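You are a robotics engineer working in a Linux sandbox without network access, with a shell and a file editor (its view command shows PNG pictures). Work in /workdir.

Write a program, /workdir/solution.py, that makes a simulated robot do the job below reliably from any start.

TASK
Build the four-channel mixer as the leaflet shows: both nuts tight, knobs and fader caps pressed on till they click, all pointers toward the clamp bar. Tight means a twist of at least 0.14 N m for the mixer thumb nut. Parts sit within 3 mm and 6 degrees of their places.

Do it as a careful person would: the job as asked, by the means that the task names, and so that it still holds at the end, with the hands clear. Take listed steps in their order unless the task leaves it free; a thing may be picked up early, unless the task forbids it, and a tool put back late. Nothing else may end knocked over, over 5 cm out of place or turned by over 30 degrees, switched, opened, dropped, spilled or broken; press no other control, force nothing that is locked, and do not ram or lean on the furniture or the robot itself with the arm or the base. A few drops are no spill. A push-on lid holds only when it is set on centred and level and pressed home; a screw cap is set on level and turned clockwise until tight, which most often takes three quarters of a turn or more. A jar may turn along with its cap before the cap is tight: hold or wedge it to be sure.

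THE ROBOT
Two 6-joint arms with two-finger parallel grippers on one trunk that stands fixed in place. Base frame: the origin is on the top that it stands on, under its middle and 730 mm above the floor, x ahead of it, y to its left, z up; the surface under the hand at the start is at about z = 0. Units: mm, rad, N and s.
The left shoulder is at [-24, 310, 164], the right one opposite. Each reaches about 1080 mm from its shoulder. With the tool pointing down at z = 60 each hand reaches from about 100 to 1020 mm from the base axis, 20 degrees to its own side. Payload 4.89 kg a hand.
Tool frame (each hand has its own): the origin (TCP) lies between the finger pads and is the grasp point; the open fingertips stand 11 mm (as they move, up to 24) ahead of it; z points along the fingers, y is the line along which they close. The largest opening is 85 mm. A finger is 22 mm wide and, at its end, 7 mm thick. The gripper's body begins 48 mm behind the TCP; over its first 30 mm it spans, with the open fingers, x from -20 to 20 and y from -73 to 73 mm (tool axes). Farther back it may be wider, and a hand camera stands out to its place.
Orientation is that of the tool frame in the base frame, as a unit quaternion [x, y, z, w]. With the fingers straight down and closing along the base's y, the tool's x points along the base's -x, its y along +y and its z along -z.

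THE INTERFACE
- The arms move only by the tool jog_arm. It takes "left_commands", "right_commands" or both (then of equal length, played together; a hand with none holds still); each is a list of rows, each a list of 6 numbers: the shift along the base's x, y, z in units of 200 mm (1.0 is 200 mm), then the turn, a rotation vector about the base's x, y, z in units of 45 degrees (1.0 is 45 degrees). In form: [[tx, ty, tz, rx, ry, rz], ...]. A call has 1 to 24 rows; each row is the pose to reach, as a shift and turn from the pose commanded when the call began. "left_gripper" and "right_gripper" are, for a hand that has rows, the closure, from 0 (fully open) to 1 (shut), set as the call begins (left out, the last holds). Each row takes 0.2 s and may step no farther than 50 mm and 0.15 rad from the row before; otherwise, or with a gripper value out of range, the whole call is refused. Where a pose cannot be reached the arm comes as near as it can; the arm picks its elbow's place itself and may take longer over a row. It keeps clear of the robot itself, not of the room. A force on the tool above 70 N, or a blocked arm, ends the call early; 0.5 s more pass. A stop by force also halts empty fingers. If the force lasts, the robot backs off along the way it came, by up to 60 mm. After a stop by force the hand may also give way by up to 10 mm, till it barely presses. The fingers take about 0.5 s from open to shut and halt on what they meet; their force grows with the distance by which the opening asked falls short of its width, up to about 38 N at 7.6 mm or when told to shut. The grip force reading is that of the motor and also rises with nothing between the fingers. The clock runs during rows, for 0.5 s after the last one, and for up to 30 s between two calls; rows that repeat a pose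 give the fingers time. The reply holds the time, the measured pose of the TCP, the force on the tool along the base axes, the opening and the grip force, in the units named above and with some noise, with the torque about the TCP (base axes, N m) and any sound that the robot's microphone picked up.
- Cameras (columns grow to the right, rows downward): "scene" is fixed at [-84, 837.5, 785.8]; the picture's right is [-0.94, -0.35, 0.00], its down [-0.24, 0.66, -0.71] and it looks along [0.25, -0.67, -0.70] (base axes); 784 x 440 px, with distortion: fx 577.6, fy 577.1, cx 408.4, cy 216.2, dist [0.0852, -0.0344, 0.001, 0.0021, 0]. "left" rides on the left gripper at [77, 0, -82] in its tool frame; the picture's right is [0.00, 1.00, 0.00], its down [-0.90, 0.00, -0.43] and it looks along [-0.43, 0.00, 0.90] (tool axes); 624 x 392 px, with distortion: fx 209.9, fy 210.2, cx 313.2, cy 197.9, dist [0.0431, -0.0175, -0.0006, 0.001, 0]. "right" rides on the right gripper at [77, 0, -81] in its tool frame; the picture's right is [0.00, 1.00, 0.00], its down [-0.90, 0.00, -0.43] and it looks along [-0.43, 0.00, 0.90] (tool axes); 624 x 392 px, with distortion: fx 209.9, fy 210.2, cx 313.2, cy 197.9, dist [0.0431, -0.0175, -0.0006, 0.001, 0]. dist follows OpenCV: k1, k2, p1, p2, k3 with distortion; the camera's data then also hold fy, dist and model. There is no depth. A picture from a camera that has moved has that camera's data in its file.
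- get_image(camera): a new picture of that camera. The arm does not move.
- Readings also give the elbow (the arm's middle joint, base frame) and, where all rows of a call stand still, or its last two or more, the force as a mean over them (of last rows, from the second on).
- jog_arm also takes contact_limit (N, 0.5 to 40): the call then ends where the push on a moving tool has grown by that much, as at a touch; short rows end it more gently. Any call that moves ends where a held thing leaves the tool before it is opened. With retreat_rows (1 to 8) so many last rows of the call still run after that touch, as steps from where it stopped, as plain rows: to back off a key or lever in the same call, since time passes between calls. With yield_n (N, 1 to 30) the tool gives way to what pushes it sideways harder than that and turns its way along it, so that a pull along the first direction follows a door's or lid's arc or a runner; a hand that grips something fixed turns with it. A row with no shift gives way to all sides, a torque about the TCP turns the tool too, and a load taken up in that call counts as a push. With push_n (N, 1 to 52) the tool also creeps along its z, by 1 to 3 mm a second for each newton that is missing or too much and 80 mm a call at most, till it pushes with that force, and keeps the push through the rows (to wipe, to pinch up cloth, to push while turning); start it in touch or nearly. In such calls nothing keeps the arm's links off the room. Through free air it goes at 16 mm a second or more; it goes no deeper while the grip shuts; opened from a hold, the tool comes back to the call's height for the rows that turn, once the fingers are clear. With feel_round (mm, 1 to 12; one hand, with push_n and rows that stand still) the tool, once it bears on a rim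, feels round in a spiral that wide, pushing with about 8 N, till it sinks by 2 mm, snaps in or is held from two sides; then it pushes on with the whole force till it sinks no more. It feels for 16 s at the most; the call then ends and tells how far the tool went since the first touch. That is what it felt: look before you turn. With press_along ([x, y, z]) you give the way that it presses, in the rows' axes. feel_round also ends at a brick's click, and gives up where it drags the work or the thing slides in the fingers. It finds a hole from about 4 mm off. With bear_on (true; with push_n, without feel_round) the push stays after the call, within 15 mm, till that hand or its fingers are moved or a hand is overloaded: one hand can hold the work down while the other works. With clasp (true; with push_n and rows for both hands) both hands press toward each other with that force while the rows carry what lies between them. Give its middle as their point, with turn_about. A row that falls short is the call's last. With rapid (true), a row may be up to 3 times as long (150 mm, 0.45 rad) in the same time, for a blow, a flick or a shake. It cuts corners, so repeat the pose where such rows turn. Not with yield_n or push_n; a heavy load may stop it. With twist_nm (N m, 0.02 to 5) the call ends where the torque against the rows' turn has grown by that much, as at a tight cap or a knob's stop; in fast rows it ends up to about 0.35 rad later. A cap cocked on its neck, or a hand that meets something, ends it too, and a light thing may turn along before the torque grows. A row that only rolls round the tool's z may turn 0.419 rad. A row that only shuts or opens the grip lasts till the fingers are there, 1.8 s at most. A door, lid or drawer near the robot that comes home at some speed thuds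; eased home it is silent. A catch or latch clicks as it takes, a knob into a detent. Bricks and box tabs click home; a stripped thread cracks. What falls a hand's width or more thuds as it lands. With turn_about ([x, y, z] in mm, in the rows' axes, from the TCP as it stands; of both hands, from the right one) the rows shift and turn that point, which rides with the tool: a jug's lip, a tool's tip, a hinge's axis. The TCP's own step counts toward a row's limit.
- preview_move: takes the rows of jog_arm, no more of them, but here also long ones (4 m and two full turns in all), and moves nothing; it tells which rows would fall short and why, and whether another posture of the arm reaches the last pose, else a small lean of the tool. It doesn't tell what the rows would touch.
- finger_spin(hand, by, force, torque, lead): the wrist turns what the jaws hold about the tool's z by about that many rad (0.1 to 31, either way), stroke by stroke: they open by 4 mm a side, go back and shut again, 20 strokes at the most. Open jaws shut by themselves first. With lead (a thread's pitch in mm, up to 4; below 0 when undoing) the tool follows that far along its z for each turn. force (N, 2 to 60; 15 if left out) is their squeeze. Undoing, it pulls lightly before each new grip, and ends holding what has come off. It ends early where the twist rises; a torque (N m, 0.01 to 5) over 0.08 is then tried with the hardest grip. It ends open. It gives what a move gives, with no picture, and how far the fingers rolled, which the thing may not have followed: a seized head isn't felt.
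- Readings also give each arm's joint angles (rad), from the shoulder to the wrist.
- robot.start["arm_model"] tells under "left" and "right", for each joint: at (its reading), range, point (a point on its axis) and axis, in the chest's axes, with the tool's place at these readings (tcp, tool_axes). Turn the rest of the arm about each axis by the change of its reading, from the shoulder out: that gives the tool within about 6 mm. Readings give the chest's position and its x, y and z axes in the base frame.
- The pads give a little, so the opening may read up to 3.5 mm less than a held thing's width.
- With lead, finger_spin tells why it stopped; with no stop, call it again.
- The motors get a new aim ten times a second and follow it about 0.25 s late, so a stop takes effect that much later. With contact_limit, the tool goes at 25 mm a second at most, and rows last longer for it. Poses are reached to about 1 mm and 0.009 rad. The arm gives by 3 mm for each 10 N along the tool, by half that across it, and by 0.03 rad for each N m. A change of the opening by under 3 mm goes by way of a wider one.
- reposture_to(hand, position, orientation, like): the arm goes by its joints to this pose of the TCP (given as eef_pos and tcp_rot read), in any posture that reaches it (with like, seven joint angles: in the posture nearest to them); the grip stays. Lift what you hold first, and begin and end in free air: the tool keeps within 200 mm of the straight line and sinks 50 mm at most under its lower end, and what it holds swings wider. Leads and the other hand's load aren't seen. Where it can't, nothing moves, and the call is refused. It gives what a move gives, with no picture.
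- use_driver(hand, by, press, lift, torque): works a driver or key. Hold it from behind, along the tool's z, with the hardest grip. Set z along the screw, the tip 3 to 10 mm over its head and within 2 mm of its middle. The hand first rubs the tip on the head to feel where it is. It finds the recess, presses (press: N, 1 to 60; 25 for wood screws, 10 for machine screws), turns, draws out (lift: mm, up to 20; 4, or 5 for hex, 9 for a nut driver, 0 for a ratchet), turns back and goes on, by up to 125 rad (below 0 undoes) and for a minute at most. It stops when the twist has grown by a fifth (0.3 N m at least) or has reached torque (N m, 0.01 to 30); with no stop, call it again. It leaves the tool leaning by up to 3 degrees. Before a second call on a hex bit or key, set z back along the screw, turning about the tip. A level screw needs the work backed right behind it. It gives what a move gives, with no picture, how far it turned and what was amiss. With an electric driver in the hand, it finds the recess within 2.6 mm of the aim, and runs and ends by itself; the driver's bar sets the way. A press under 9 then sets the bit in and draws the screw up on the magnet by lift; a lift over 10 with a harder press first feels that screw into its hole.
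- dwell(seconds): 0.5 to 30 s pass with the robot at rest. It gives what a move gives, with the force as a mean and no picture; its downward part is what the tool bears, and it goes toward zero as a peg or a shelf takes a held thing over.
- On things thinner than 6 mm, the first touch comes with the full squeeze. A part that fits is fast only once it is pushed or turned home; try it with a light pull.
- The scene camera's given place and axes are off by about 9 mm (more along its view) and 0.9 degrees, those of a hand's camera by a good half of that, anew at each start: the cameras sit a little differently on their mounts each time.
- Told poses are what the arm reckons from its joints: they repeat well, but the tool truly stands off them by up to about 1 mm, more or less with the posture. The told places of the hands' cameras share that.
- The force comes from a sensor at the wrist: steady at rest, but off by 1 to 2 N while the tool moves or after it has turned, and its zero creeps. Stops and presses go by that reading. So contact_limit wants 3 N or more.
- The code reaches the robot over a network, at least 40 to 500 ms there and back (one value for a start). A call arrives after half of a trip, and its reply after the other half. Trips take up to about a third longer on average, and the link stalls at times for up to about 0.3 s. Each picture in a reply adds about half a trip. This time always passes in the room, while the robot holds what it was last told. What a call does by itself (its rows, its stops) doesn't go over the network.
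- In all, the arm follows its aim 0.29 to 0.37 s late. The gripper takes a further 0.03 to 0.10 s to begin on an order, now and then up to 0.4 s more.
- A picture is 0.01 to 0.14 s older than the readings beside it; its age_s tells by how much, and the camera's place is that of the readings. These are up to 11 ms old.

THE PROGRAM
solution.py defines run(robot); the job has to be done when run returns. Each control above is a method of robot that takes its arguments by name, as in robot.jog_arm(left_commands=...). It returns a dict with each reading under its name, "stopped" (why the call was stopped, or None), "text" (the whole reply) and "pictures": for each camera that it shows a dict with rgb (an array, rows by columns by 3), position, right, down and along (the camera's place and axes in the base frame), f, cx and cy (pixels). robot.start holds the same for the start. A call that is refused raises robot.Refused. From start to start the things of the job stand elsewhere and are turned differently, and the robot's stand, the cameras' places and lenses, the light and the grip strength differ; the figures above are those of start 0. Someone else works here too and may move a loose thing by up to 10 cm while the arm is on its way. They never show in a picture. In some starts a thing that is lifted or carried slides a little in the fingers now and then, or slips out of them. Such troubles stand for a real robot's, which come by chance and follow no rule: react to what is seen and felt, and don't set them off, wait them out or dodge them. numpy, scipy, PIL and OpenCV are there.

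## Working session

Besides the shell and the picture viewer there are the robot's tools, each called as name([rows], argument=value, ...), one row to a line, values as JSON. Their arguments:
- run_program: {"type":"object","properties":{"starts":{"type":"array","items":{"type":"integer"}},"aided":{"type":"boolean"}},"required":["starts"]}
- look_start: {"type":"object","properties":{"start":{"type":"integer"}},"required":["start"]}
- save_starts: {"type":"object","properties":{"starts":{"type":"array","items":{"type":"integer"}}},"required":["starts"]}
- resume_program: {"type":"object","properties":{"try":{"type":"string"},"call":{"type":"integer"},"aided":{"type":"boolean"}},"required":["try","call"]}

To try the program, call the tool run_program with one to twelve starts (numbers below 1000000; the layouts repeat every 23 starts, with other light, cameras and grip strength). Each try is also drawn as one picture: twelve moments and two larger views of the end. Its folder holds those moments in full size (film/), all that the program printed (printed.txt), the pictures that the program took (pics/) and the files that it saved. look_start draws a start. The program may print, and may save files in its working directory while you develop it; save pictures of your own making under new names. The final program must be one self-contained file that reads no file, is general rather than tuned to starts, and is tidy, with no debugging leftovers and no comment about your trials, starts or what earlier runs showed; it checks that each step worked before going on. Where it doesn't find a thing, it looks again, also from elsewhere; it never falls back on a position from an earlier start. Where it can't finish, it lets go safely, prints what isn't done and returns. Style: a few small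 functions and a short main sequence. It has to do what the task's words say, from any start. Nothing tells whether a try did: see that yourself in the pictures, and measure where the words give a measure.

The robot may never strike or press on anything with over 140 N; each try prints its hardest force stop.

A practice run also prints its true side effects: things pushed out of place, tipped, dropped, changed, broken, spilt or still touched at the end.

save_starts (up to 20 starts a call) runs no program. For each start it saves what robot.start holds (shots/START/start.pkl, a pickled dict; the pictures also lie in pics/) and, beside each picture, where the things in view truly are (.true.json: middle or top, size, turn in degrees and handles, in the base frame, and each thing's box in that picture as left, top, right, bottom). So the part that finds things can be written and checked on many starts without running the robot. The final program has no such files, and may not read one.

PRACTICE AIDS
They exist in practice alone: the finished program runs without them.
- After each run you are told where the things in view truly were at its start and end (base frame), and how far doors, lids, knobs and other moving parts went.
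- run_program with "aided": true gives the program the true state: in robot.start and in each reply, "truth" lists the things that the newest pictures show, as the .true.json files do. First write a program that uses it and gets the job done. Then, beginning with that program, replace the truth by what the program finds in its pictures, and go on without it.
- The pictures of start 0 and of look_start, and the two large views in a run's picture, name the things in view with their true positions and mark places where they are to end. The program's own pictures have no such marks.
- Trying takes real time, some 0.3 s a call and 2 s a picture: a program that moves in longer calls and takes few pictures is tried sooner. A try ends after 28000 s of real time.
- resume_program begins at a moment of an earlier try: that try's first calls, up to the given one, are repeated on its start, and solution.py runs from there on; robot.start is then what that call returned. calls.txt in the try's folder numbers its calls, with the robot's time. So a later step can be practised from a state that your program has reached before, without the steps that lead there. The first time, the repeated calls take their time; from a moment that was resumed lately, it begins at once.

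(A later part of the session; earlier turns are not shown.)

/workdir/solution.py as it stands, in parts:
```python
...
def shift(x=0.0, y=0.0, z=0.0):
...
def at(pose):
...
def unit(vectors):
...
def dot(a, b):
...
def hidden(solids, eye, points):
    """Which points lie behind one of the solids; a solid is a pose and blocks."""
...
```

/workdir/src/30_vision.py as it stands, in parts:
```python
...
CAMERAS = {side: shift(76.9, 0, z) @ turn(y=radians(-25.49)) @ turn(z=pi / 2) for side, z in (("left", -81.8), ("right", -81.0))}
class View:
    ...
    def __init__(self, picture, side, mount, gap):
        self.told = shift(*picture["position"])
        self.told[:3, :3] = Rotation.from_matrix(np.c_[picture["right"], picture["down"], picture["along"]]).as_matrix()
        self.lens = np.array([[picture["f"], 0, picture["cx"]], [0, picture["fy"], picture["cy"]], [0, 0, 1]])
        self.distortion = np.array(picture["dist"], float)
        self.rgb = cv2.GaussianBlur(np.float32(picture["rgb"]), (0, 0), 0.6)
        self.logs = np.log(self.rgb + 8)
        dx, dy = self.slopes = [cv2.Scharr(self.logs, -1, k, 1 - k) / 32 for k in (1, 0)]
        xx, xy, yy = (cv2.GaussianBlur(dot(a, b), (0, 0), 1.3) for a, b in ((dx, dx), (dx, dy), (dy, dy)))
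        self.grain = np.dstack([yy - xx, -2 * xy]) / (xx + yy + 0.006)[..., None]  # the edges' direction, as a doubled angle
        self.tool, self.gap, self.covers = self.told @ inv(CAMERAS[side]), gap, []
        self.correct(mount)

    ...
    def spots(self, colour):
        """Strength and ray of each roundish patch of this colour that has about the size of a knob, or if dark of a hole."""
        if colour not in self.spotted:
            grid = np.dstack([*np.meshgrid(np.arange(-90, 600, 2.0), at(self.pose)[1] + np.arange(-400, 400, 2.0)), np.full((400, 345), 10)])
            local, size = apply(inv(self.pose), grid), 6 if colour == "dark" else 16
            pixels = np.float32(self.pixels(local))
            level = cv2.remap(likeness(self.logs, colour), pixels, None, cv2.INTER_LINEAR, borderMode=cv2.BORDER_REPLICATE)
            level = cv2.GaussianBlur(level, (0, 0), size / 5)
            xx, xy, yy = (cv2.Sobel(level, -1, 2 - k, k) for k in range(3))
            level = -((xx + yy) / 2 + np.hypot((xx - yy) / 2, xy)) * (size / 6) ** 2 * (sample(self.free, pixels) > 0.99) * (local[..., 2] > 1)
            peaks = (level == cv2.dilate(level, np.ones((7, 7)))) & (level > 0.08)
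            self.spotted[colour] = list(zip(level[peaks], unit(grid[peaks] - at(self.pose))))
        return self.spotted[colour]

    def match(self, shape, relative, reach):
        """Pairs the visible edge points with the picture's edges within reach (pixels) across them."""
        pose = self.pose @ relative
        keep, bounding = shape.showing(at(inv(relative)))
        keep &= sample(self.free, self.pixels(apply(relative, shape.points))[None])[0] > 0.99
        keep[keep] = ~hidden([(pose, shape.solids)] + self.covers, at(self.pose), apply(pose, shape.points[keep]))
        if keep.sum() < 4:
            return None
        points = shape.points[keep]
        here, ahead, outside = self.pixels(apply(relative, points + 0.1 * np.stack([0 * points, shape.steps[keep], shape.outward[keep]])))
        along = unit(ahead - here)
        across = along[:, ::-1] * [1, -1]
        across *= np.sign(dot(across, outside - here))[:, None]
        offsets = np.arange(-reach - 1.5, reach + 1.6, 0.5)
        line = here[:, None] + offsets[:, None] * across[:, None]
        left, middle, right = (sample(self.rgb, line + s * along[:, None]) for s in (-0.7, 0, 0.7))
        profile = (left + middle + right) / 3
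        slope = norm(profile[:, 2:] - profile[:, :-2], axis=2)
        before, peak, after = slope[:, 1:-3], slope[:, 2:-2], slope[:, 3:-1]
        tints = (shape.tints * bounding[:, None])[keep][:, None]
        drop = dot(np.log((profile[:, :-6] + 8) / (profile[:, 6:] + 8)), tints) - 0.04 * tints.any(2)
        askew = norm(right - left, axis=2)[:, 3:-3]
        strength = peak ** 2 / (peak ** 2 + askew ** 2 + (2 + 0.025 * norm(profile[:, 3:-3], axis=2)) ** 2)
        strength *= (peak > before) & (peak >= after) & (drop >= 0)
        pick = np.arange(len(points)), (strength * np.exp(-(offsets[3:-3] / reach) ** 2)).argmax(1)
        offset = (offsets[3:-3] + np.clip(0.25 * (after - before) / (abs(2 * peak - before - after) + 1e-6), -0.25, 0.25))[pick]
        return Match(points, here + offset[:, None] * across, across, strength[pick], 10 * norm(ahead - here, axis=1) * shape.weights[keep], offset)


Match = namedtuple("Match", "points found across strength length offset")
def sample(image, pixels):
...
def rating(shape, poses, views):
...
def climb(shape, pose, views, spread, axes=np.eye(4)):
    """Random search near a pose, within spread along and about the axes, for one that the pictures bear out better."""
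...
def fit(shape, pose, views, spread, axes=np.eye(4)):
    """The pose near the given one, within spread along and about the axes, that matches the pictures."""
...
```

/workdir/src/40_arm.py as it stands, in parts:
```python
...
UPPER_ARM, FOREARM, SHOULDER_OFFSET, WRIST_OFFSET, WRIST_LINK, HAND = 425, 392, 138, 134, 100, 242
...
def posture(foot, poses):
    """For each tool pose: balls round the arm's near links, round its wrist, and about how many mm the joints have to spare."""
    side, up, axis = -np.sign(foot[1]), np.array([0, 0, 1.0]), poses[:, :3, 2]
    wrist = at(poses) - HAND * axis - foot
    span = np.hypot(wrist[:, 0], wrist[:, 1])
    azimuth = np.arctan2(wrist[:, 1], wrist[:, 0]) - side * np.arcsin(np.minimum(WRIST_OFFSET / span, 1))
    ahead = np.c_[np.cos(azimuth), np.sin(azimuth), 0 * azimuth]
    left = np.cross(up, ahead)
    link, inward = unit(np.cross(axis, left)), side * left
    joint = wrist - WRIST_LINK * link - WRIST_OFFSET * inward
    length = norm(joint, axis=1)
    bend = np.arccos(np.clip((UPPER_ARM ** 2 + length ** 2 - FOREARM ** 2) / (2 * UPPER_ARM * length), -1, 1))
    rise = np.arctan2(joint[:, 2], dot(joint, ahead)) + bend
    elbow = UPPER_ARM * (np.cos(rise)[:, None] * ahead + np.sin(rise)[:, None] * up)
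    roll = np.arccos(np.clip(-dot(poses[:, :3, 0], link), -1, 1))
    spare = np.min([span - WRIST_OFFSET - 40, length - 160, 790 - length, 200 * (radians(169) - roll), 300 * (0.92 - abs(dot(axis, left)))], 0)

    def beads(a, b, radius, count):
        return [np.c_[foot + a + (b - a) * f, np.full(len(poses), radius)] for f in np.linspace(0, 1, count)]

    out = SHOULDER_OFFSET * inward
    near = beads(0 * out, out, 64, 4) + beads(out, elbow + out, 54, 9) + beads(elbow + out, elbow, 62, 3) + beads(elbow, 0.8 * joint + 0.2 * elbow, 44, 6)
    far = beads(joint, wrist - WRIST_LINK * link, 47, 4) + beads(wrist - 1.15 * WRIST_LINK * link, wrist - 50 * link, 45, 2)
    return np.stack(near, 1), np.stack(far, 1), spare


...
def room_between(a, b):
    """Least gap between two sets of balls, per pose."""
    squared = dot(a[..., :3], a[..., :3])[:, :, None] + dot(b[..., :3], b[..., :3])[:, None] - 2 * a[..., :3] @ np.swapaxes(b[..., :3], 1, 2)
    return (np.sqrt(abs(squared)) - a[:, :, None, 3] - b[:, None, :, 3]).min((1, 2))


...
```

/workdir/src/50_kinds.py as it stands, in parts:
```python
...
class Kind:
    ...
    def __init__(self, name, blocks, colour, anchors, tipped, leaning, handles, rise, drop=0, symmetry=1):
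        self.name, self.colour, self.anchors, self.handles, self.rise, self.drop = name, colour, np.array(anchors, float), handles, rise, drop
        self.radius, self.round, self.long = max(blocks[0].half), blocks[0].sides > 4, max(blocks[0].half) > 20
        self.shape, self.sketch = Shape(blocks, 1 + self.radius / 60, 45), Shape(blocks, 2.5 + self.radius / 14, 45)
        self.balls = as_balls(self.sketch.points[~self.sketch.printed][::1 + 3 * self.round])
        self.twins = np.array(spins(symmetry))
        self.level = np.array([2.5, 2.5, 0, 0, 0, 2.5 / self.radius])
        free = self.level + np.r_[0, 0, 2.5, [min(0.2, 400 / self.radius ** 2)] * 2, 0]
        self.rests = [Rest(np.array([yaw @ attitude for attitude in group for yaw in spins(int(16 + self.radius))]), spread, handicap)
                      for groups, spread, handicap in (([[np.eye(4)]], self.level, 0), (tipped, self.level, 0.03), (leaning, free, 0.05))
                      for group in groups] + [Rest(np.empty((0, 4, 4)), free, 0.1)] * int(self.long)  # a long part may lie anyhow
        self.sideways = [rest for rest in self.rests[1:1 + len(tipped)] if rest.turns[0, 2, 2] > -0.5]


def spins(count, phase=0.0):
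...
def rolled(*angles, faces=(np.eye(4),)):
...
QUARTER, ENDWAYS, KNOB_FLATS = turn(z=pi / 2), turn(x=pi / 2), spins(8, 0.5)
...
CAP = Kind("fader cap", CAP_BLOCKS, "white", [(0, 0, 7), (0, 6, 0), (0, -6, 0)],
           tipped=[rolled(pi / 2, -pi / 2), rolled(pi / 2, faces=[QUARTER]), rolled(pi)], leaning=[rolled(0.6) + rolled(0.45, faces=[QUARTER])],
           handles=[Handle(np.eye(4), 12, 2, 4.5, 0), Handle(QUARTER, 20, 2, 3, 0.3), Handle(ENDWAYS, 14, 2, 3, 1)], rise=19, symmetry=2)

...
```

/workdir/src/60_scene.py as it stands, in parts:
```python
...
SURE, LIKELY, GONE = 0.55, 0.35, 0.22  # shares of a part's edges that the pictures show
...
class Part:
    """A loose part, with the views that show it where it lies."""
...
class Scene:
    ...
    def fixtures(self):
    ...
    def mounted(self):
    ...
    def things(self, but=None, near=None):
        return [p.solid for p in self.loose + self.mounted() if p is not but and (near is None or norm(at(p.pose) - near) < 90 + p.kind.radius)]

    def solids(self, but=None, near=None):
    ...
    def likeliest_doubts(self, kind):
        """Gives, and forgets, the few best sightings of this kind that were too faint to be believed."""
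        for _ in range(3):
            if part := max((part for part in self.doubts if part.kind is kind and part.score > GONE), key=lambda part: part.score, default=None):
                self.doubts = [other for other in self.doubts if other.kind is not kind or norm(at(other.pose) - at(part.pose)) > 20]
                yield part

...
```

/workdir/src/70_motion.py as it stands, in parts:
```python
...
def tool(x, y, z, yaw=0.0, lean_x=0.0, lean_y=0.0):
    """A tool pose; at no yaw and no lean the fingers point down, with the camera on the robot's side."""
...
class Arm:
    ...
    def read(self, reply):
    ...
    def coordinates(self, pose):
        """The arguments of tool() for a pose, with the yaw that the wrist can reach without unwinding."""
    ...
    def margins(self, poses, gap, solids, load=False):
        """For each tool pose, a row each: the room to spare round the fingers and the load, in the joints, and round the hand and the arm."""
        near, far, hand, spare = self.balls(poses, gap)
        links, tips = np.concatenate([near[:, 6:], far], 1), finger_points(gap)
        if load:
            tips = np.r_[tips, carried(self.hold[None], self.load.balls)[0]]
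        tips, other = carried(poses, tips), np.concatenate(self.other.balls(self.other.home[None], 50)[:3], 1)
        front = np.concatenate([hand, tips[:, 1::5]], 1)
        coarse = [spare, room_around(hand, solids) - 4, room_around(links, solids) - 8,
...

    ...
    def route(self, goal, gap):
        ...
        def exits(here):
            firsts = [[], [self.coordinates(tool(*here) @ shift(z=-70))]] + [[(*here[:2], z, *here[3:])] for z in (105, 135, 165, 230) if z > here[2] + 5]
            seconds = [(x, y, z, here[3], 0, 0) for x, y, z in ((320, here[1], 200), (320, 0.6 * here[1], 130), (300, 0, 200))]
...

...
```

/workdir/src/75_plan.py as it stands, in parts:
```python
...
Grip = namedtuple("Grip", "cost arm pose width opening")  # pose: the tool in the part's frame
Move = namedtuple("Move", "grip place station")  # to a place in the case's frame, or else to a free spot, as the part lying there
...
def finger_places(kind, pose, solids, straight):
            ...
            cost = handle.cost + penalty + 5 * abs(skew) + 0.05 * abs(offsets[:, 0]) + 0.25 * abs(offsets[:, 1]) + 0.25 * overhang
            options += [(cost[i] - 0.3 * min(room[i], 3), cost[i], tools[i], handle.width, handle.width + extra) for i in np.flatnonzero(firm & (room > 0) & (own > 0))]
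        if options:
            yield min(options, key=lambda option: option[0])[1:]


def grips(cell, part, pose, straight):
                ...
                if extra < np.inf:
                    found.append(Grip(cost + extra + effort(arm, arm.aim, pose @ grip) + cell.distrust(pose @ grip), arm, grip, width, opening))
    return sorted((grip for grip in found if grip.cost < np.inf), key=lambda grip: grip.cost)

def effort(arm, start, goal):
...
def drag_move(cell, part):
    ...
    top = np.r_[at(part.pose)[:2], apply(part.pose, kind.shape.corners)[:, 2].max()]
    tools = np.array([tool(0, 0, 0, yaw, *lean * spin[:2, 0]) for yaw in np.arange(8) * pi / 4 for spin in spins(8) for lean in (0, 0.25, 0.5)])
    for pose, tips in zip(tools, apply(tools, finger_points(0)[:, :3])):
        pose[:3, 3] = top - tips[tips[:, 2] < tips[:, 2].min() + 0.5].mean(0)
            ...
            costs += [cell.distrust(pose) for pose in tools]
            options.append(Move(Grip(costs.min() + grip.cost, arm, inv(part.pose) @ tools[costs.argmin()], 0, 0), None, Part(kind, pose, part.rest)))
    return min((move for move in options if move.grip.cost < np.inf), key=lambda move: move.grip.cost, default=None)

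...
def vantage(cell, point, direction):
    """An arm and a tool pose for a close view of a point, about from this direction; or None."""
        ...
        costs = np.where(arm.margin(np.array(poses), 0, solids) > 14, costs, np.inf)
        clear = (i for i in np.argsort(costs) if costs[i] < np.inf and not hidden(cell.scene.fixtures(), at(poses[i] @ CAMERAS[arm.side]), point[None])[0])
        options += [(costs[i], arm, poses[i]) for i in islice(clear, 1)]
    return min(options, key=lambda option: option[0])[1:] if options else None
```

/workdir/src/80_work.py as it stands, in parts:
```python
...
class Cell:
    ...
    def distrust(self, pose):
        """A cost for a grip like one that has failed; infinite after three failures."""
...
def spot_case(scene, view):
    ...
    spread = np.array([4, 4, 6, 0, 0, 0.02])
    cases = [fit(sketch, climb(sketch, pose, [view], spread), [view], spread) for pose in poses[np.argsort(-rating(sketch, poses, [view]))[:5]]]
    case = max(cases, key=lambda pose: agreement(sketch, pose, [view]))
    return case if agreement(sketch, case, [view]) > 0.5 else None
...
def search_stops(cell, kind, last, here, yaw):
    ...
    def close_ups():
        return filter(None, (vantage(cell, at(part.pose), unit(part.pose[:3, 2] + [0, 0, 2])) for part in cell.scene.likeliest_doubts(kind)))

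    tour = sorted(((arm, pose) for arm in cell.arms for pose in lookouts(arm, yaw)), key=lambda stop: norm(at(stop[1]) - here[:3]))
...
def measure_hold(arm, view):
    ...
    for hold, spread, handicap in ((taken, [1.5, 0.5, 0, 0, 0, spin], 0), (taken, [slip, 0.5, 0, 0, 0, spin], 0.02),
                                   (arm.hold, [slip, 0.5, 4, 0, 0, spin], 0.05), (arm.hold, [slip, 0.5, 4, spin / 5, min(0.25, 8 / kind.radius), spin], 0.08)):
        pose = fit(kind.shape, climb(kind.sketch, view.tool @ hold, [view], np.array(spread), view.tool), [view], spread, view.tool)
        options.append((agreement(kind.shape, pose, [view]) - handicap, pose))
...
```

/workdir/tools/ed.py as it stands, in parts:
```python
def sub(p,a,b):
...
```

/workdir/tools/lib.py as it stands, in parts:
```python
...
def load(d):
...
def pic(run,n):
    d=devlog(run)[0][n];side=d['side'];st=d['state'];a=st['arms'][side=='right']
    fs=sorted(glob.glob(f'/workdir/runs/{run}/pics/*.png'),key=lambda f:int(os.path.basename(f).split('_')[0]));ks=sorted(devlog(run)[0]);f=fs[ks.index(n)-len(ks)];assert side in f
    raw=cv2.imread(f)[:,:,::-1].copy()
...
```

```bash
cd /workdir && cp solution.py /tmp/before.py && cat > /tmp/wrap.py <<'EOF'
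exec(open('tools/ed.py').read())
sub('30_vision.py',"""            grid = np.dstack([*np.meshgrid(np.arange(-90, 600, 2.0), at(self.pose)[1] + np.arange(-400, 400, 2.0)), np.full((400, 345), 10)])""",
"""            grid = np.dstack([*np.meshgrid(np.arange(-90, 600, 2.0), at(self.pose)[1] + np.arange(-400, 400, 2.0)),
                              np.full((400, 345), 10)])""")
sub('30_vision.py',"""            level = -((xx + yy) / 2 + np.hypot((xx - yy) / 2, xy)) * (size / 6) ** 2 * (sample(self.free, pixels) > 0.99) * (local[..., 2] > 1)""",
"""            level = (-((xx + yy) / 2 + np.hypot((xx - yy) / 2, xy)) * (size / 6) ** 2
                     * (sample(self.free, pixels) > 0.99) * (local[..., 2] > 1))""")
sub('30_vision.py',"""        return Match(points, here + offset[:, None] * across, across, strength[pick], 10 * norm(ahead - here, axis=1) * shape.weights[keep], offset)""",
"""        return Match(points, here + offset[:, None] * across, across, strength[pick],
                     10 * norm(ahead - here, axis=1) * shape.weights[keep], offset)""")
sub('40_arm.py',"""    spare = np.min([span - WRIST_OFFSET - 40, length - 160, 790 - length, 200 * (radians(169) - roll), 300 * (0.92 - abs(dot(axis, left)))], 0)""",
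"""    spare = np.min([span - WRIST_OFFSET - 40, length - 160, 790 - length,
                    200 * (radians(169) - roll), 300 * (0.92 - abs(dot(axis, left)))], 0)""")
sub('40_arm.py',"""    near = beads(0 * out, out, 64, 4) + beads(out, elbow + out, 54, 9) + beads(elbow + out, elbow, 62, 3) + beads(elbow, 0.8 * joint + 0.2 * elbow, 44, 6)""",
"""    near = (beads(0 * out, out, 64, 4) + beads(out, elbow + out, 54, 9) + beads(elbow + out, elbow, 62, 3)
            + beads(elbow, 0.8 * joint + 0.2 * elbow, 44, 6))""")
sub('40_arm.py',"""    squared = dot(a[..., :3], a[..., :3])[:, :, None] + dot(b[..., :3], b[..., :3])[:, None] - 2 * a[..., :3] @ np.swapaxes(b[..., :3], 1, 2)""",
"""    squared = (dot(a[..., :3], a[..., :3])[:, :, None] + dot(b[..., :3], b[..., :3])[:, None]
               - 2 * a[..., :3] @ np.swapaxes(b[..., :3], 1, 2))""")
sub('60_scene.py',"""        return [p.solid for p in self.loose + self.mounted() if p is not but and (near is None or norm(at(p.pose) - near) < 90 + p.kind.radius)]""",
"""        return [p.solid for p in self.loose + self.mounted()
                if p is not but and (near is None or norm(at(p.pose) - near) < 90 + p.kind.radius)]""")
sub('60_scene.py',"""            if part := max((part for part in self.doubts if part.kind is kind and part.score > GONE), key=lambda part: part.score, default=None):""",
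"""            if part := max((part for part in self.doubts if part.kind is kind and part.score > GONE),
                           key=lambda part: part.score, default=None):""")
sub('70_motion.py','''"""For each tool pose, a row each: the room to spare round the fingers and the load, in the joints, and round the hand and the arm."""''',
'''"""Per tool pose, a row each: the room to spare round the fingers and the load, in the joints, and round the hand and arm."""''')
sub('70_motion.py',"""            firsts = [[], [self.coordinates(tool(*here) @ shift(z=-70))]] + [[(*here[:2], z, *here[3:])] for z in (105, 135, 165, 230) if z > here[2] + 5]""",
"""            firsts = ([[], [self.coordinates(tool(*here) @ shift(z=-70))]]
                      + [[(*here[:2], z, *here[3:])] for z in (105, 135, 165, 230) if z > here[2] + 5])""")
sub('75_plan.py',"""            options += [(cost[i] - 0.3 * min(room[i], 3), cost[i], tools[i], handle.width, handle.width + extra) for i in np.flatnonzero(firm & (room > 0) & (own > 0))]""",
"""            options += [(cost[i] - 0.3 * min(room[i], 3), cost[i], tools[i], handle.width, handle.width + extra)
                        for i in np.flatnonzero(firm & (room > 0) & (own > 0))]""")
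sub('75_plan.py',"""                    found.append(Grip(cost + extra + effort(arm, arm.aim, pose @ grip) + cell.distrust(pose @ grip), arm, grip, width, opening))""",
"""                    found.append(Grip(cost + extra + effort(arm, arm.aim, pose @ grip) + cell.distrust(pose @ grip),
                                      arm, grip, width, opening))""")
sub('75_plan.py',"""    tools = np.array([tool(0, 0, 0, yaw, *lean * spin[:2, 0]) for yaw in np.arange(8) * pi / 4 for spin in spins(8) for lean in (0, 0.25, 0.5)])""",
"""    tools = np.array([tool(0, 0, 0, yaw, *lean * spin[:2, 0])
                      for yaw in np.arange(8) * pi / 4 for spin in spins(8) for lean in (0, 0.25, 0.5)])""")
sub('75_plan.py',"""            options.append(Move(Grip(costs.min() + grip.cost, arm, inv(part.pose) @ tools[costs.argmin()], 0, 0), None, Part(kind, pose, part.rest)))""",
"""            options.append(Move(Grip(costs.min() + grip.cost, arm, inv(part.pose) @ tools[costs.argmin()], 0, 0),
                                None, Part(kind, pose, part.rest)))""")
sub('75_plan.py',"""        clear = (i for i in np.argsort(costs) if costs[i] < np.inf and not hidden(cell.scene.fixtures(), at(poses[i] @ CAMERAS[arm.side]), point[None])[0])""",
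"""        clear = (i for i in np.argsort(costs)
                 if costs[i] < np.inf and not hidden(cell.scene.fixtures(), at(poses[i] @ CAMERAS[arm.side]), point[None])[0])""")
sub('80_work.py',"""    cases = [fit(sketch, climb(sketch, pose, [view], spread), [view], spread) for pose in poses[np.argsort(-rating(sketch, poses, [view]))[:5]]]""",
"""    cases = [fit(sketch, climb(sketch, pose, [view], spread), [view], spread)
             for pose in poses[np.argsort(-rating(sketch, poses, [view]))[:5]]]""")
sub('80_work.py',"""        return filter(None, (vantage(cell, at(part.pose), unit(part.pose[:3, 2] + [0, 0, 2])) for part in cell.scene.likeliest_doubts(kind)))""",
"""        return filter(None, (vantage(cell, at(part.pose), unit(part.pose[:3, 2] + [0, 0, 2]))
                             for part in cell.scene.likeliest_doubts(kind)))""")
sub('80_work.py',"""                                   (arm.hold, [slip, 0.5, 4, 0, 0, spin], 0.05), (arm.hold, [slip, 0.5, 4, spin / 5, min(0.25, 8 / kind.radius), spin], 0.08)):""",
"""                                   (arm.hold, [slip, 0.5, 4, 0, 0, spin], 0.05),
                                   (arm.hold, [slip, 0.5, 4, spin / 5, min(0.25, 8 / kind.radius), spin], 0.08)):""")
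sub('50_kinds.py',"""           tipped=[rolled(pi / 2, -pi / 2), rolled(pi / 2, faces=[QUARTER]), rolled(pi)], leaning=[rolled(0.6) + rolled(0.45, faces=[QUARTER])],""",
"""           tipped=[rolled(pi / 2, -pi / 2), rolled(pi / 2, faces=[QUARTER]), rolled(pi)],
           leaning=[rolled(0.6) + rolled(0.45, faces=[QUARTER])],""")
sub('50_kinds.py',"""        self.name, self.colour, self.anchors, self.handles, self.rise, self.drop = name, colour, np.array(anchors, float), handles, rise, drop""",
"""        self.name, self.colour, self.anchors = name, colour, np.array(anchors, float)
        self.handles, self.rise, self.drop = handles, rise, drop""")
EOF
python /tmp/wrap.py && python tools/mk.py clean && python - <<'EOF'
import ast,difflib
a=ast.unparse(ast.parse(open('/tmp/before.py').read())).splitlines()
b=ast.unparse(ast.parse(open('/workdir/solution.py').read())).splitlines()
print("\n".join(l[:200] for l in difflib.unified_diff(a,b,n=0,lineterm='')))
EOF
awk 'length>140' solution.py | wc -l; python -m pyflakes solution.py 2>&1 | head; time python tools/fake.py 0 | tail -3; ps aux --sort=-%mem | head -4
```

```text
1481 lines
--- 
+++ 
@@ -415 +415,2 @@
-        self.name, self.colour, self.anchors, self.handles, self.rise, self.drop = (name, colour, np.array(anchors, float), handles, rise, drop)
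+        self.name, self.colour, self.anchors = (name, colour, np.array(anchors, float))
+        self.handles, self.rise, self.drop = (handles, rise, drop)
@@ -699 +700 @@
-        """For each tool pose, a row each: the room to spare round the fingers and the load, in the joints, and round the hand and the arm."""
+        """Per tool pose, a row each: the room to spare round the fingers and the load, in the joints, and round the hand and arm."""
0
python3.13: No module named pyflakes
   fader cap at [ 471. -128.    7.] tilt 0: right w12 c2.3 [ 1.01  0.44 -0.28] -> [ 316.27 -168.93   38.97    1.63    0.52    0.03] 2s
   fader cap at [ 153. -218.    7.] tilt 0: right w20 c1.6 [ 1.8  -0.26 -0.06] -> [ 274.47 -156.91   39.51    2.07   -0.23   -0.13] 1s
   sim 698 calls 350 pics 100 cpu 54
USER       PID %CPU %MEM    VSZ   RSS TTY      STAT START   TIME COMMAND
root         1  0.4  0.3  66748 14132 ?        S<Ll Dec22   2:21 /process_api --firecracker-init --addr 0.0.0.0:2024 --max-ws-buffer-size 32768 --block-local-connections --log-vsock-port 5002 --control-vsock-port 5001 --listen-vsock-port 2024 --tcp-readiness-only --auth-required
agent     7998  0.0  0.1   7112  4192 ?        R    06:31   0:00 ps aux --sort=-%mem
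real	0m54.603s
user	0m53.454s
sys	0m0.304s
```

run_program(starts=[46,49,64,53], aided=false)

```text
start 46: the program ran to its end; ended at 1153 s after 524 calls; force stops 0; side effects: none; picture: runs/028_start46/film.png
truly, at the start (base frame, mm): red channel strip middle [293.0, 331.0, 35.0], turned -88.0 degrees; yellow channel strip middle [293.0, 195.0, 35.0], turned -91.0 degrees; green channel strip middle [290.0, 471.0, 31.0], turned 17.0 degrees; blue channel strip middle [293.0, 263.0, 35.0], turned -92.0 degrees; clamp bar middle [217.0, -230.0, 14.0], turned -90.0 degrees; mixer thumb nut middle [317.0, -359.0, 16.0], turned -100.0 degrees; mixer thumb nut middle [-8.0, -118.0, 7.0], turned -57.0 degrees; red mixer knob middle [403.0, -379.0, 9.0], turned -26.0 degrees; yellow mixer knob middle [312.0, -195.0, 18.0], turned 121.0 degrees; yellow mixer knob middle [72.0, -143.0, 9.0], turned -79.0 degrees; green mixer knob middle [469.0, -30.0, 9.0], turned -57.0 degrees; green mixer knob middle [406.0, -304.0, 9.0], turned -91.0 degrees; blue mixer knob middle [454.0, -267.0, 9.0], turned 5.0 degrees; blue mixer knob middle [171.0, -18.0, 8.0], turned 94.0 degrees; fader cap middle [448.0, -80.0, 7.0], turned 151.0 degrees; fader cap middle [408.0, -104.0, 11.0], turned 64.0 degrees
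truly, at the end (base frame, mm): red channel strip middle [293.0, 90.0, 46.0], turned -90.0 degrees; yellow channel strip middle [293.0, 51.0, 46.0], turned -90.0 degrees; green channel strip middle [293.0, 14.0, 46.0], turned -90.0 degrees; blue channel strip middle [293.0, -24.0, 46.0], turned -90.0 degrees; clamp bar middle [353.0, 33.0, 59.0], turned -90.0 degrees; mixer thumb nut middle [353.0, -64.0, 71.0], turned -135.0 degrees; mixer thumb nut middle [354.0, 128.0, 71.0], turned -91.0 degrees; red mixer knob middle [292.0, 90.0, 63.0], turned -90.0 degrees; red mixer knob middle [325.0, 90.0, 63.0], turned -90.0 degrees; yellow mixer knob middle [325.0, 52.0, 63.0], turned -88.0 degrees; yellow mixer knob middle [292.0, 51.0, 63.0], turned -90.0 degrees; green mixer knob middle [325.0, 14.0, 63.0], turned -90.0 degrees; green mixer knob middle [292.0, 14.0, 63.0], turned -90.0 degrees; blue mixer knob middle [325.0, -24.0, 63.0], turned -89.0 degrees; blue mixer knob middle [292.0, -24.0, 63.0], turned -90.0 degrees; fader cap middle [257.0, 51.0, 62.0], turned 91.0 degrees
The mixer is built.

start 49: the program ran to its end; ended at 898 s after 455 calls; force stops 0; side effects: none; picture: runs/028_start49/film.png
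truly, at the start (base frame, mm): red channel strip middle [293.0, 331.0, 35.0], turned -88.0 degrees; yellow channel strip middle [462.0, -36.0, 26.0], turned 173.0 degrees; green channel strip middle [207.0, 479.0, 26.0], turned 75.0 degrees; blue channel strip middle [293.0, 263.0, 35.0], turned -92.0 degrees; clamp bar middle [144.0, -285.0, 11.0], turned 168.0 degrees; mixer thumb nut middle [362.0, -436.0, 7.0], turned -176.0 degrees; mixer thumb nut middle [411.0, -149.0, 7.0], turned -16.0 degrees; red mixer knob middle [438.0, -208.0, 9.0], turned 160.0 degrees; red mixer knob middle [322.0, -227.0, 18.0], turned -121.0 degrees; yellow mixer knob middle [475.0, -223.0, 9.0], turned -32.0 degrees; yellow mixer knob middle [95.0, -91.0, 9.0], turned -89.0 degrees; green mixer knob middle [395.0, -348.0, 18.0], turned 98.0 degrees; green mixer knob middle [290.0, -405.0, 9.0], turned 72.0 degrees; blue mixer knob middle [174.0, -164.0, 9.0], turned 125.0 degrees; blue mixer knob middle [141.0, 114.0, 9.0], turned -129.0 degrees; fader cap middle [125.0, -233.0, 7.0], turned -82.0 degrees
truly, at the end (base frame, mm): red channel strip middle [295.0, 89.0, 46.0], turned -91.0 degrees; yellow channel strip middle [294.0, 51.0, 46.0], turned -91.0 degrees; green channel strip middle [294.0, 13.0, 46.0], turned -91.0 degrees; blue channel strip middle [293.0, -26.0, 46.0], turned -91.0 degrees; clamp bar middle [353.0, 30.0, 59.0], turned -91.0 degrees; mixer thumb nut middle [352.0, -66.0, 71.0], turned 158.0 degrees; mixer thumb nut middle [356.0, 126.0, 71.0], turned -54.0 degrees; red mixer knob middle [327.0, 88.0, 63.0], turned -91.0 degrees; red mixer knob middle [294.0, 89.0, 63.0], turned -91.0 degrees; yellow mixer knob middle [293.0, 51.0, 63.0], turned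 -90.0 degrees; yellow mixer knob middle [326.0, 50.0, 63.0], turned -92.0 degrees; green mixer knob middle [293.0, 13.0, 63.0], turned -90.0 degrees; green mixer knob middle [326.0, 12.0, 63.0], turned -91.0 degrees; blue mixer knob middle [292.0, -26.0, 63.0], turned -90.0 degrees; blue mixer knob middle [325.0, -26.0, 63.0], turned -91.0 degrees; fader cap middle [258.0, 51.0, 62.0], turned -93.0 degrees
The mixer is built.

start 64: the program ran to its end; ended at 898 s after 480 calls; force stops 0; side effects: none; picture: runs/028_start64/film.png
truly, at the start (base frame, mm): red channel strip middle [293.0, 331.0, 35.0], turned -88.0 degrees; yellow channel strip middle [293.0, 195.0, 35.0], turned -91.0 degrees; green channel strip middle [243.0, 425.0, 35.0], turned -61.0 degrees; blue channel strip middle [293.0, 263.0, 35.0], turned -92.0 degrees; clamp bar middle [217.0, -230.0, 14.0], turned -90.0 degrees; mixer thumb nut middle [333.0, -227.0, 16.0], turned -70.0 degrees; mixer thumb nut middle [282.0, -363.0, 16.0], turned -30.0 degrees; red mixer knob middle [450.0, -381.0, 9.0], turned 64.0 degrees; red mixer knob middle [216.0, -390.0, 8.0], turned -7.0 degrees; yellow mixer knob middle [153.0, -299.0, 9.0], turned -154.0 degrees; yellow mixer knob middle [435.0, 8.0, 9.0], turned -99.0 degrees; green mixer knob middle [286.0, -306.0, 18.0], turned -102.0 degrees; green mixer knob middle [432.0, -114.0, 9.0], turned 98.0 degrees; blue mixer knob middle [141.0, -26.0, 9.0], turned -142.0 degrees; fader cap middle [182.0, -73.0, 7.0], turned -179.0 degrees; fader cap middle [326.0, -332.0, 16.0], turned 92.0 degrees
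truly, at the end (base frame, mm): red channel strip middle [293.0, 90.0, 46.0], turned -90.0 degrees; yellow channel strip middle [294.0, 52.0, 46.0], turned -90.0 degrees; green channel strip middle [292.0, 14.0, 46.0], turned -90.0 degrees; blue channel strip middle [292.0, -24.0, 46.0], turned -91.0 degrees; clamp bar middle [352.0, 32.0, 59.0], turned -90.0 degrees; mixer thumb nut middle [352.0, -64.0, 71.0], turned -103.0 degrees; mixer thumb nut middle [354.0, 128.0, 71.0], turned -86.0 degrees; red mixer knob middle [325.0, 90.0, 63.0], turned -90.0 degrees; red mixer knob middle [292.0, 90.0, 63.0], turned -91.0 degrees; yellow mixer knob middle [326.0, 52.0, 63.0], turned -89.0 degrees; yellow mixer knob middle [293.0, 52.0, 63.0], turned -92.0 degrees; green mixer knob middle [324.0, 14.0, 63.0], turned -91.0 degrees; green mixer knob middle [291.0, 14.0, 63.0], turned -91.0 degrees; blue mixer knob middle [291.0, -24.0, 63.0], turned -90.0 degrees; blue mixer knob middle [324.0, -24.0, 63.0], turned -90.0 degrees; fader cap middle [258.0, 53.0, 62.0], turned -90.0 degrees
The mixer is built.

start 53: the program ran to its end; ended at 949 s after 461 calls; force stops 0; side effects: none; picture: runs/028_start53/film.png
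truly, at the start (base frame, mm): red channel strip middle [293.0, 331.0, 35.0], turned -88.0 degrees; yellow channel strip middle [144.0, 206.0, 26.0], turned 160.0 degrees; green channel strip middle [325.0, 468.0, 31.0], turned -20.0 degrees; blue channel strip middle [293.0, 263.0, 35.0], turned -92.0 degrees; clamp bar middle [223.0, -392.0, 12.0], turned 85.0 degrees; mixer thumb nut middle [447.0, -266.0, 7.0], turned -97.0 degrees; mixer thumb nut middle [484.0, -95.0, 7.0], turned -6.0 degrees; red mixer knob middle [406.0, -148.0, 9.0], turned -179.0 degrees; red mixer knob middle [352.0, -398.0, 9.0], turned 91.0 degrees; yellow mixer knob middle [486.0, -348.0, 9.0], turned 115.0 degrees; yellow mixer knob middle [354.0, -272.0, 18.0], turned -5.0 degrees; green mixer knob middle [147.0, -136.0, 9.0], turned -30.0 degrees; green mixer knob middle [113.0, -22.0, 9.0], turned 78.0 degrees; blue mixer knob middle [434.0, -74.0, 9.0], turned -102.0 degrees; blue mixer knob middle [317.0, -318.0, 18.0], turned 79.0 degrees; fader cap middle [270.0, -419.0, 7.0], turned 31.0 degrees
truly, at the end (base frame, mm): red channel strip middle [292.0, 91.0, 46.0], turned -90.0 degrees; yellow channel strip middle [293.0, 53.0, 46.0], turned -90.0 degrees; green channel strip middle [292.0, 15.0, 46.0], turned -89.0 degrees; blue channel strip middle [293.0, -23.0, 46.0], turned -90.0 degrees; clamp bar middle [352.0, 35.0, 59.0], turned -90.0 degrees; mixer thumb nut middle [353.0, -62.0, 71.0], turned -130.0 degrees; mixer thumb nut middle [352.0, 130.0, 71.0], turned -44.0 degrees; red mixer knob middle [291.0, 91.0, 63.0], turned -91.0 degrees; red mixer knob middle [324.0, 92.0, 63.0], turned -90.0 degrees; yellow mixer knob middle [292.0, 53.0, 63.0], turned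 -89.0 degrees; yellow mixer knob middle [325.0, 54.0, 63.0], turned -89.0 degrees; green mixer knob middle [291.0, 15.0, 63.0], turned -89.0 degrees; green mixer knob middle [324.0, 15.0, 63.0], turned -88.0 degrees; blue mixer knob middle [325.0, -23.0, 63.0], turned -89.0 degrees; blue mixer knob middle [292.0, -23.0, 63.0], turned -88.0 degrees; fader cap middle [256.0, 15.0, 62.0], turned 92.0 degrees
The mixer is built.
```

View /workdir/runs/028_start46/film.png

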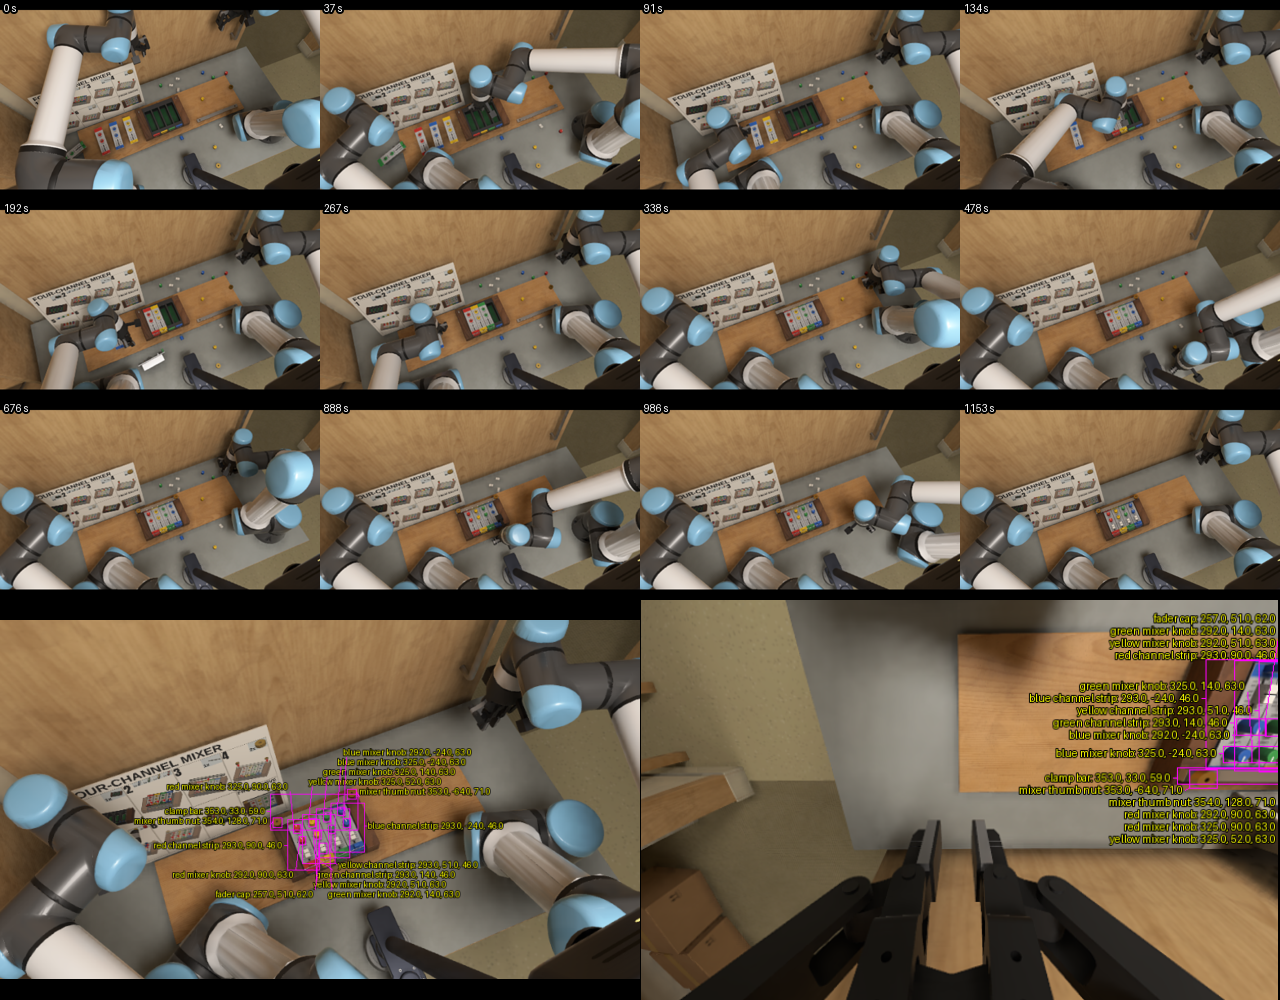

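```bash
cd /workdir; ls runs/028_start46 runs/028_start46/film; ls runs/028_start46/pics | tail -4; head -5 runs/028_start46/calls.txt; grep -c . runs/028_start46/calls.txt; grep finger_spin runs/028_start*/calls.txt | cut -c1-260
```

```text
runs/028_start46:
calls.txt
film
film.png
pics
printed.txt
solution.py

runs/028_start46/film:
00_0s.png
01_37s.png
02_91s.png
03_134s.png
04_192s.png
05_267s.png
06_338s.png
07_478s.png
08_676s.png
09_888s.png
10_986s.png
11_1153s.png
570_right.json
570_right.png
576_right.json
576_right.png
1 2.5 s jog_arm
2 4.3 s jog_arm
3 5.9 s jog_arm
4 7.4 s jog_arm
5 7.7 s get_image
524
runs/028_start46/calls.txt:193 452.9 s finger_spin
runs/028_start46/calls.txt:194 465.7 s finger_spin
runs/028_start46/calls.txt:232 607.8 s finger_spin
runs/028_start46/calls.txt:233 620.5 s finger_spin
runs/028_start49/calls.txt:180 402.1 s finger_spin
runs/028_start49/calls.txt:181 410.1 s finger_spin
runs/028_start49/calls.txt:182 422.2 s finger_spin
runs/028_start49/calls.txt:231 571.4 s finger_spin
runs/028_start49/calls.txt:232 579.1 s finger_spin
runs/028_start49/calls.txt:233 591.4 s finger_spin
runs/028_start53/calls.txt:167 394.1 s finger_spin
runs/028_start53/calls.txt:168 406.1 s finger_spin
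runs/028_start53/calls.txt:217 563.5 s finger_spin
runs/028_start53/calls.txt:218 579.2 s finger_spin
runs/028_start53/calls.txt:219 591.3 s finger_spin
runs/028_start64/calls.txt:159 323.9 s finger_spin
runs/028_start64/calls.txt:160 339.1 s finger_spin
runs/028_start64/calls.txt:161 351.1 s finger_spin
runs/028_start64/calls.txt:210 502.5 s finger_spin
runs/028_start64/calls.txt:211 514.7 s finger_spin
```

```bash
cd /workdir && cat > tools/ends.py <<'EOF'
import sys,glob,json,cv2,numpy as np
tiles=[]
for d in sorted(glob.glob(f'/workdir/runs/{sys.argv[1]}_start*')):
    f=sorted(glob.glob(d+'/pics/*.png'),key=lambda p:int(p.split('/')[-1].split('_')[0]))[-1]
    im=cv2.imread(f); c=json.load(open(f[:-4]+'.json'))
    R=np.c_[c['right'],c['down'],c['along']]; K=np.array([[c['f'],0,c['cx']],[0,c['fy'],c['cy']],[0,0,1]])
    ys,xs=np.meshgrid(np.arange(160,-95,-0.4),np.arange(385,205,-0.4))
    P=np.dstack([xs,ys,np.full_like(xs,70)]).reshape(-1,3)
    L=(P-c['position'])@R
    px=cv2.projectPoints(L,np.zeros(3),np.zeros(3),K,np.array(c['dist']))[0].reshape(*xs.shape,2).astype(np.float32)
    px[(L[:,2]<0.4*np.hypot(L[:,0],L[:,1])).reshape(xs.shape)]=-9
    t=cv2.remap(im,px,None,cv2.INTER_CUBIC)
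    s=cv2.imread(sorted(glob.glob(d+'/film/*.png'))[-1])[190:350,300:527]
    s=cv2.resize(s,(t.shape[1],t.shape[0]),interpolation=cv2.INTER_CUBIC)
    cv2.putText(t,d.split('/')[-1],(5,20),0,0.7,(0,255,255),2)
    tiles.append(np.hstack([t,s]))
for i in range(0,len(tiles),4):
    cv2.imwrite(f'/tmp/ends{i//4}.png',np.vstack(tiles[i:i+4]))
EOF
python tools/ends.py 028; cat runs/028_start46/pics/576_right.json
```

```text
{"position": [179.2, -23.6, 192.0], "right": [0.0092, 0.9999, -0.0016], "down": [0.9008, -0.0075, 0.4342], "along": [0.4342, -0.0055, -0.9009], "f": 209.9, "cx": 313.2, "cy": 197.9, "fy": 210.2, "dist": [0.0431, -0.0175, -0.0006, 0.001, 0], "model": "radial", "age_s": 0.131}
```

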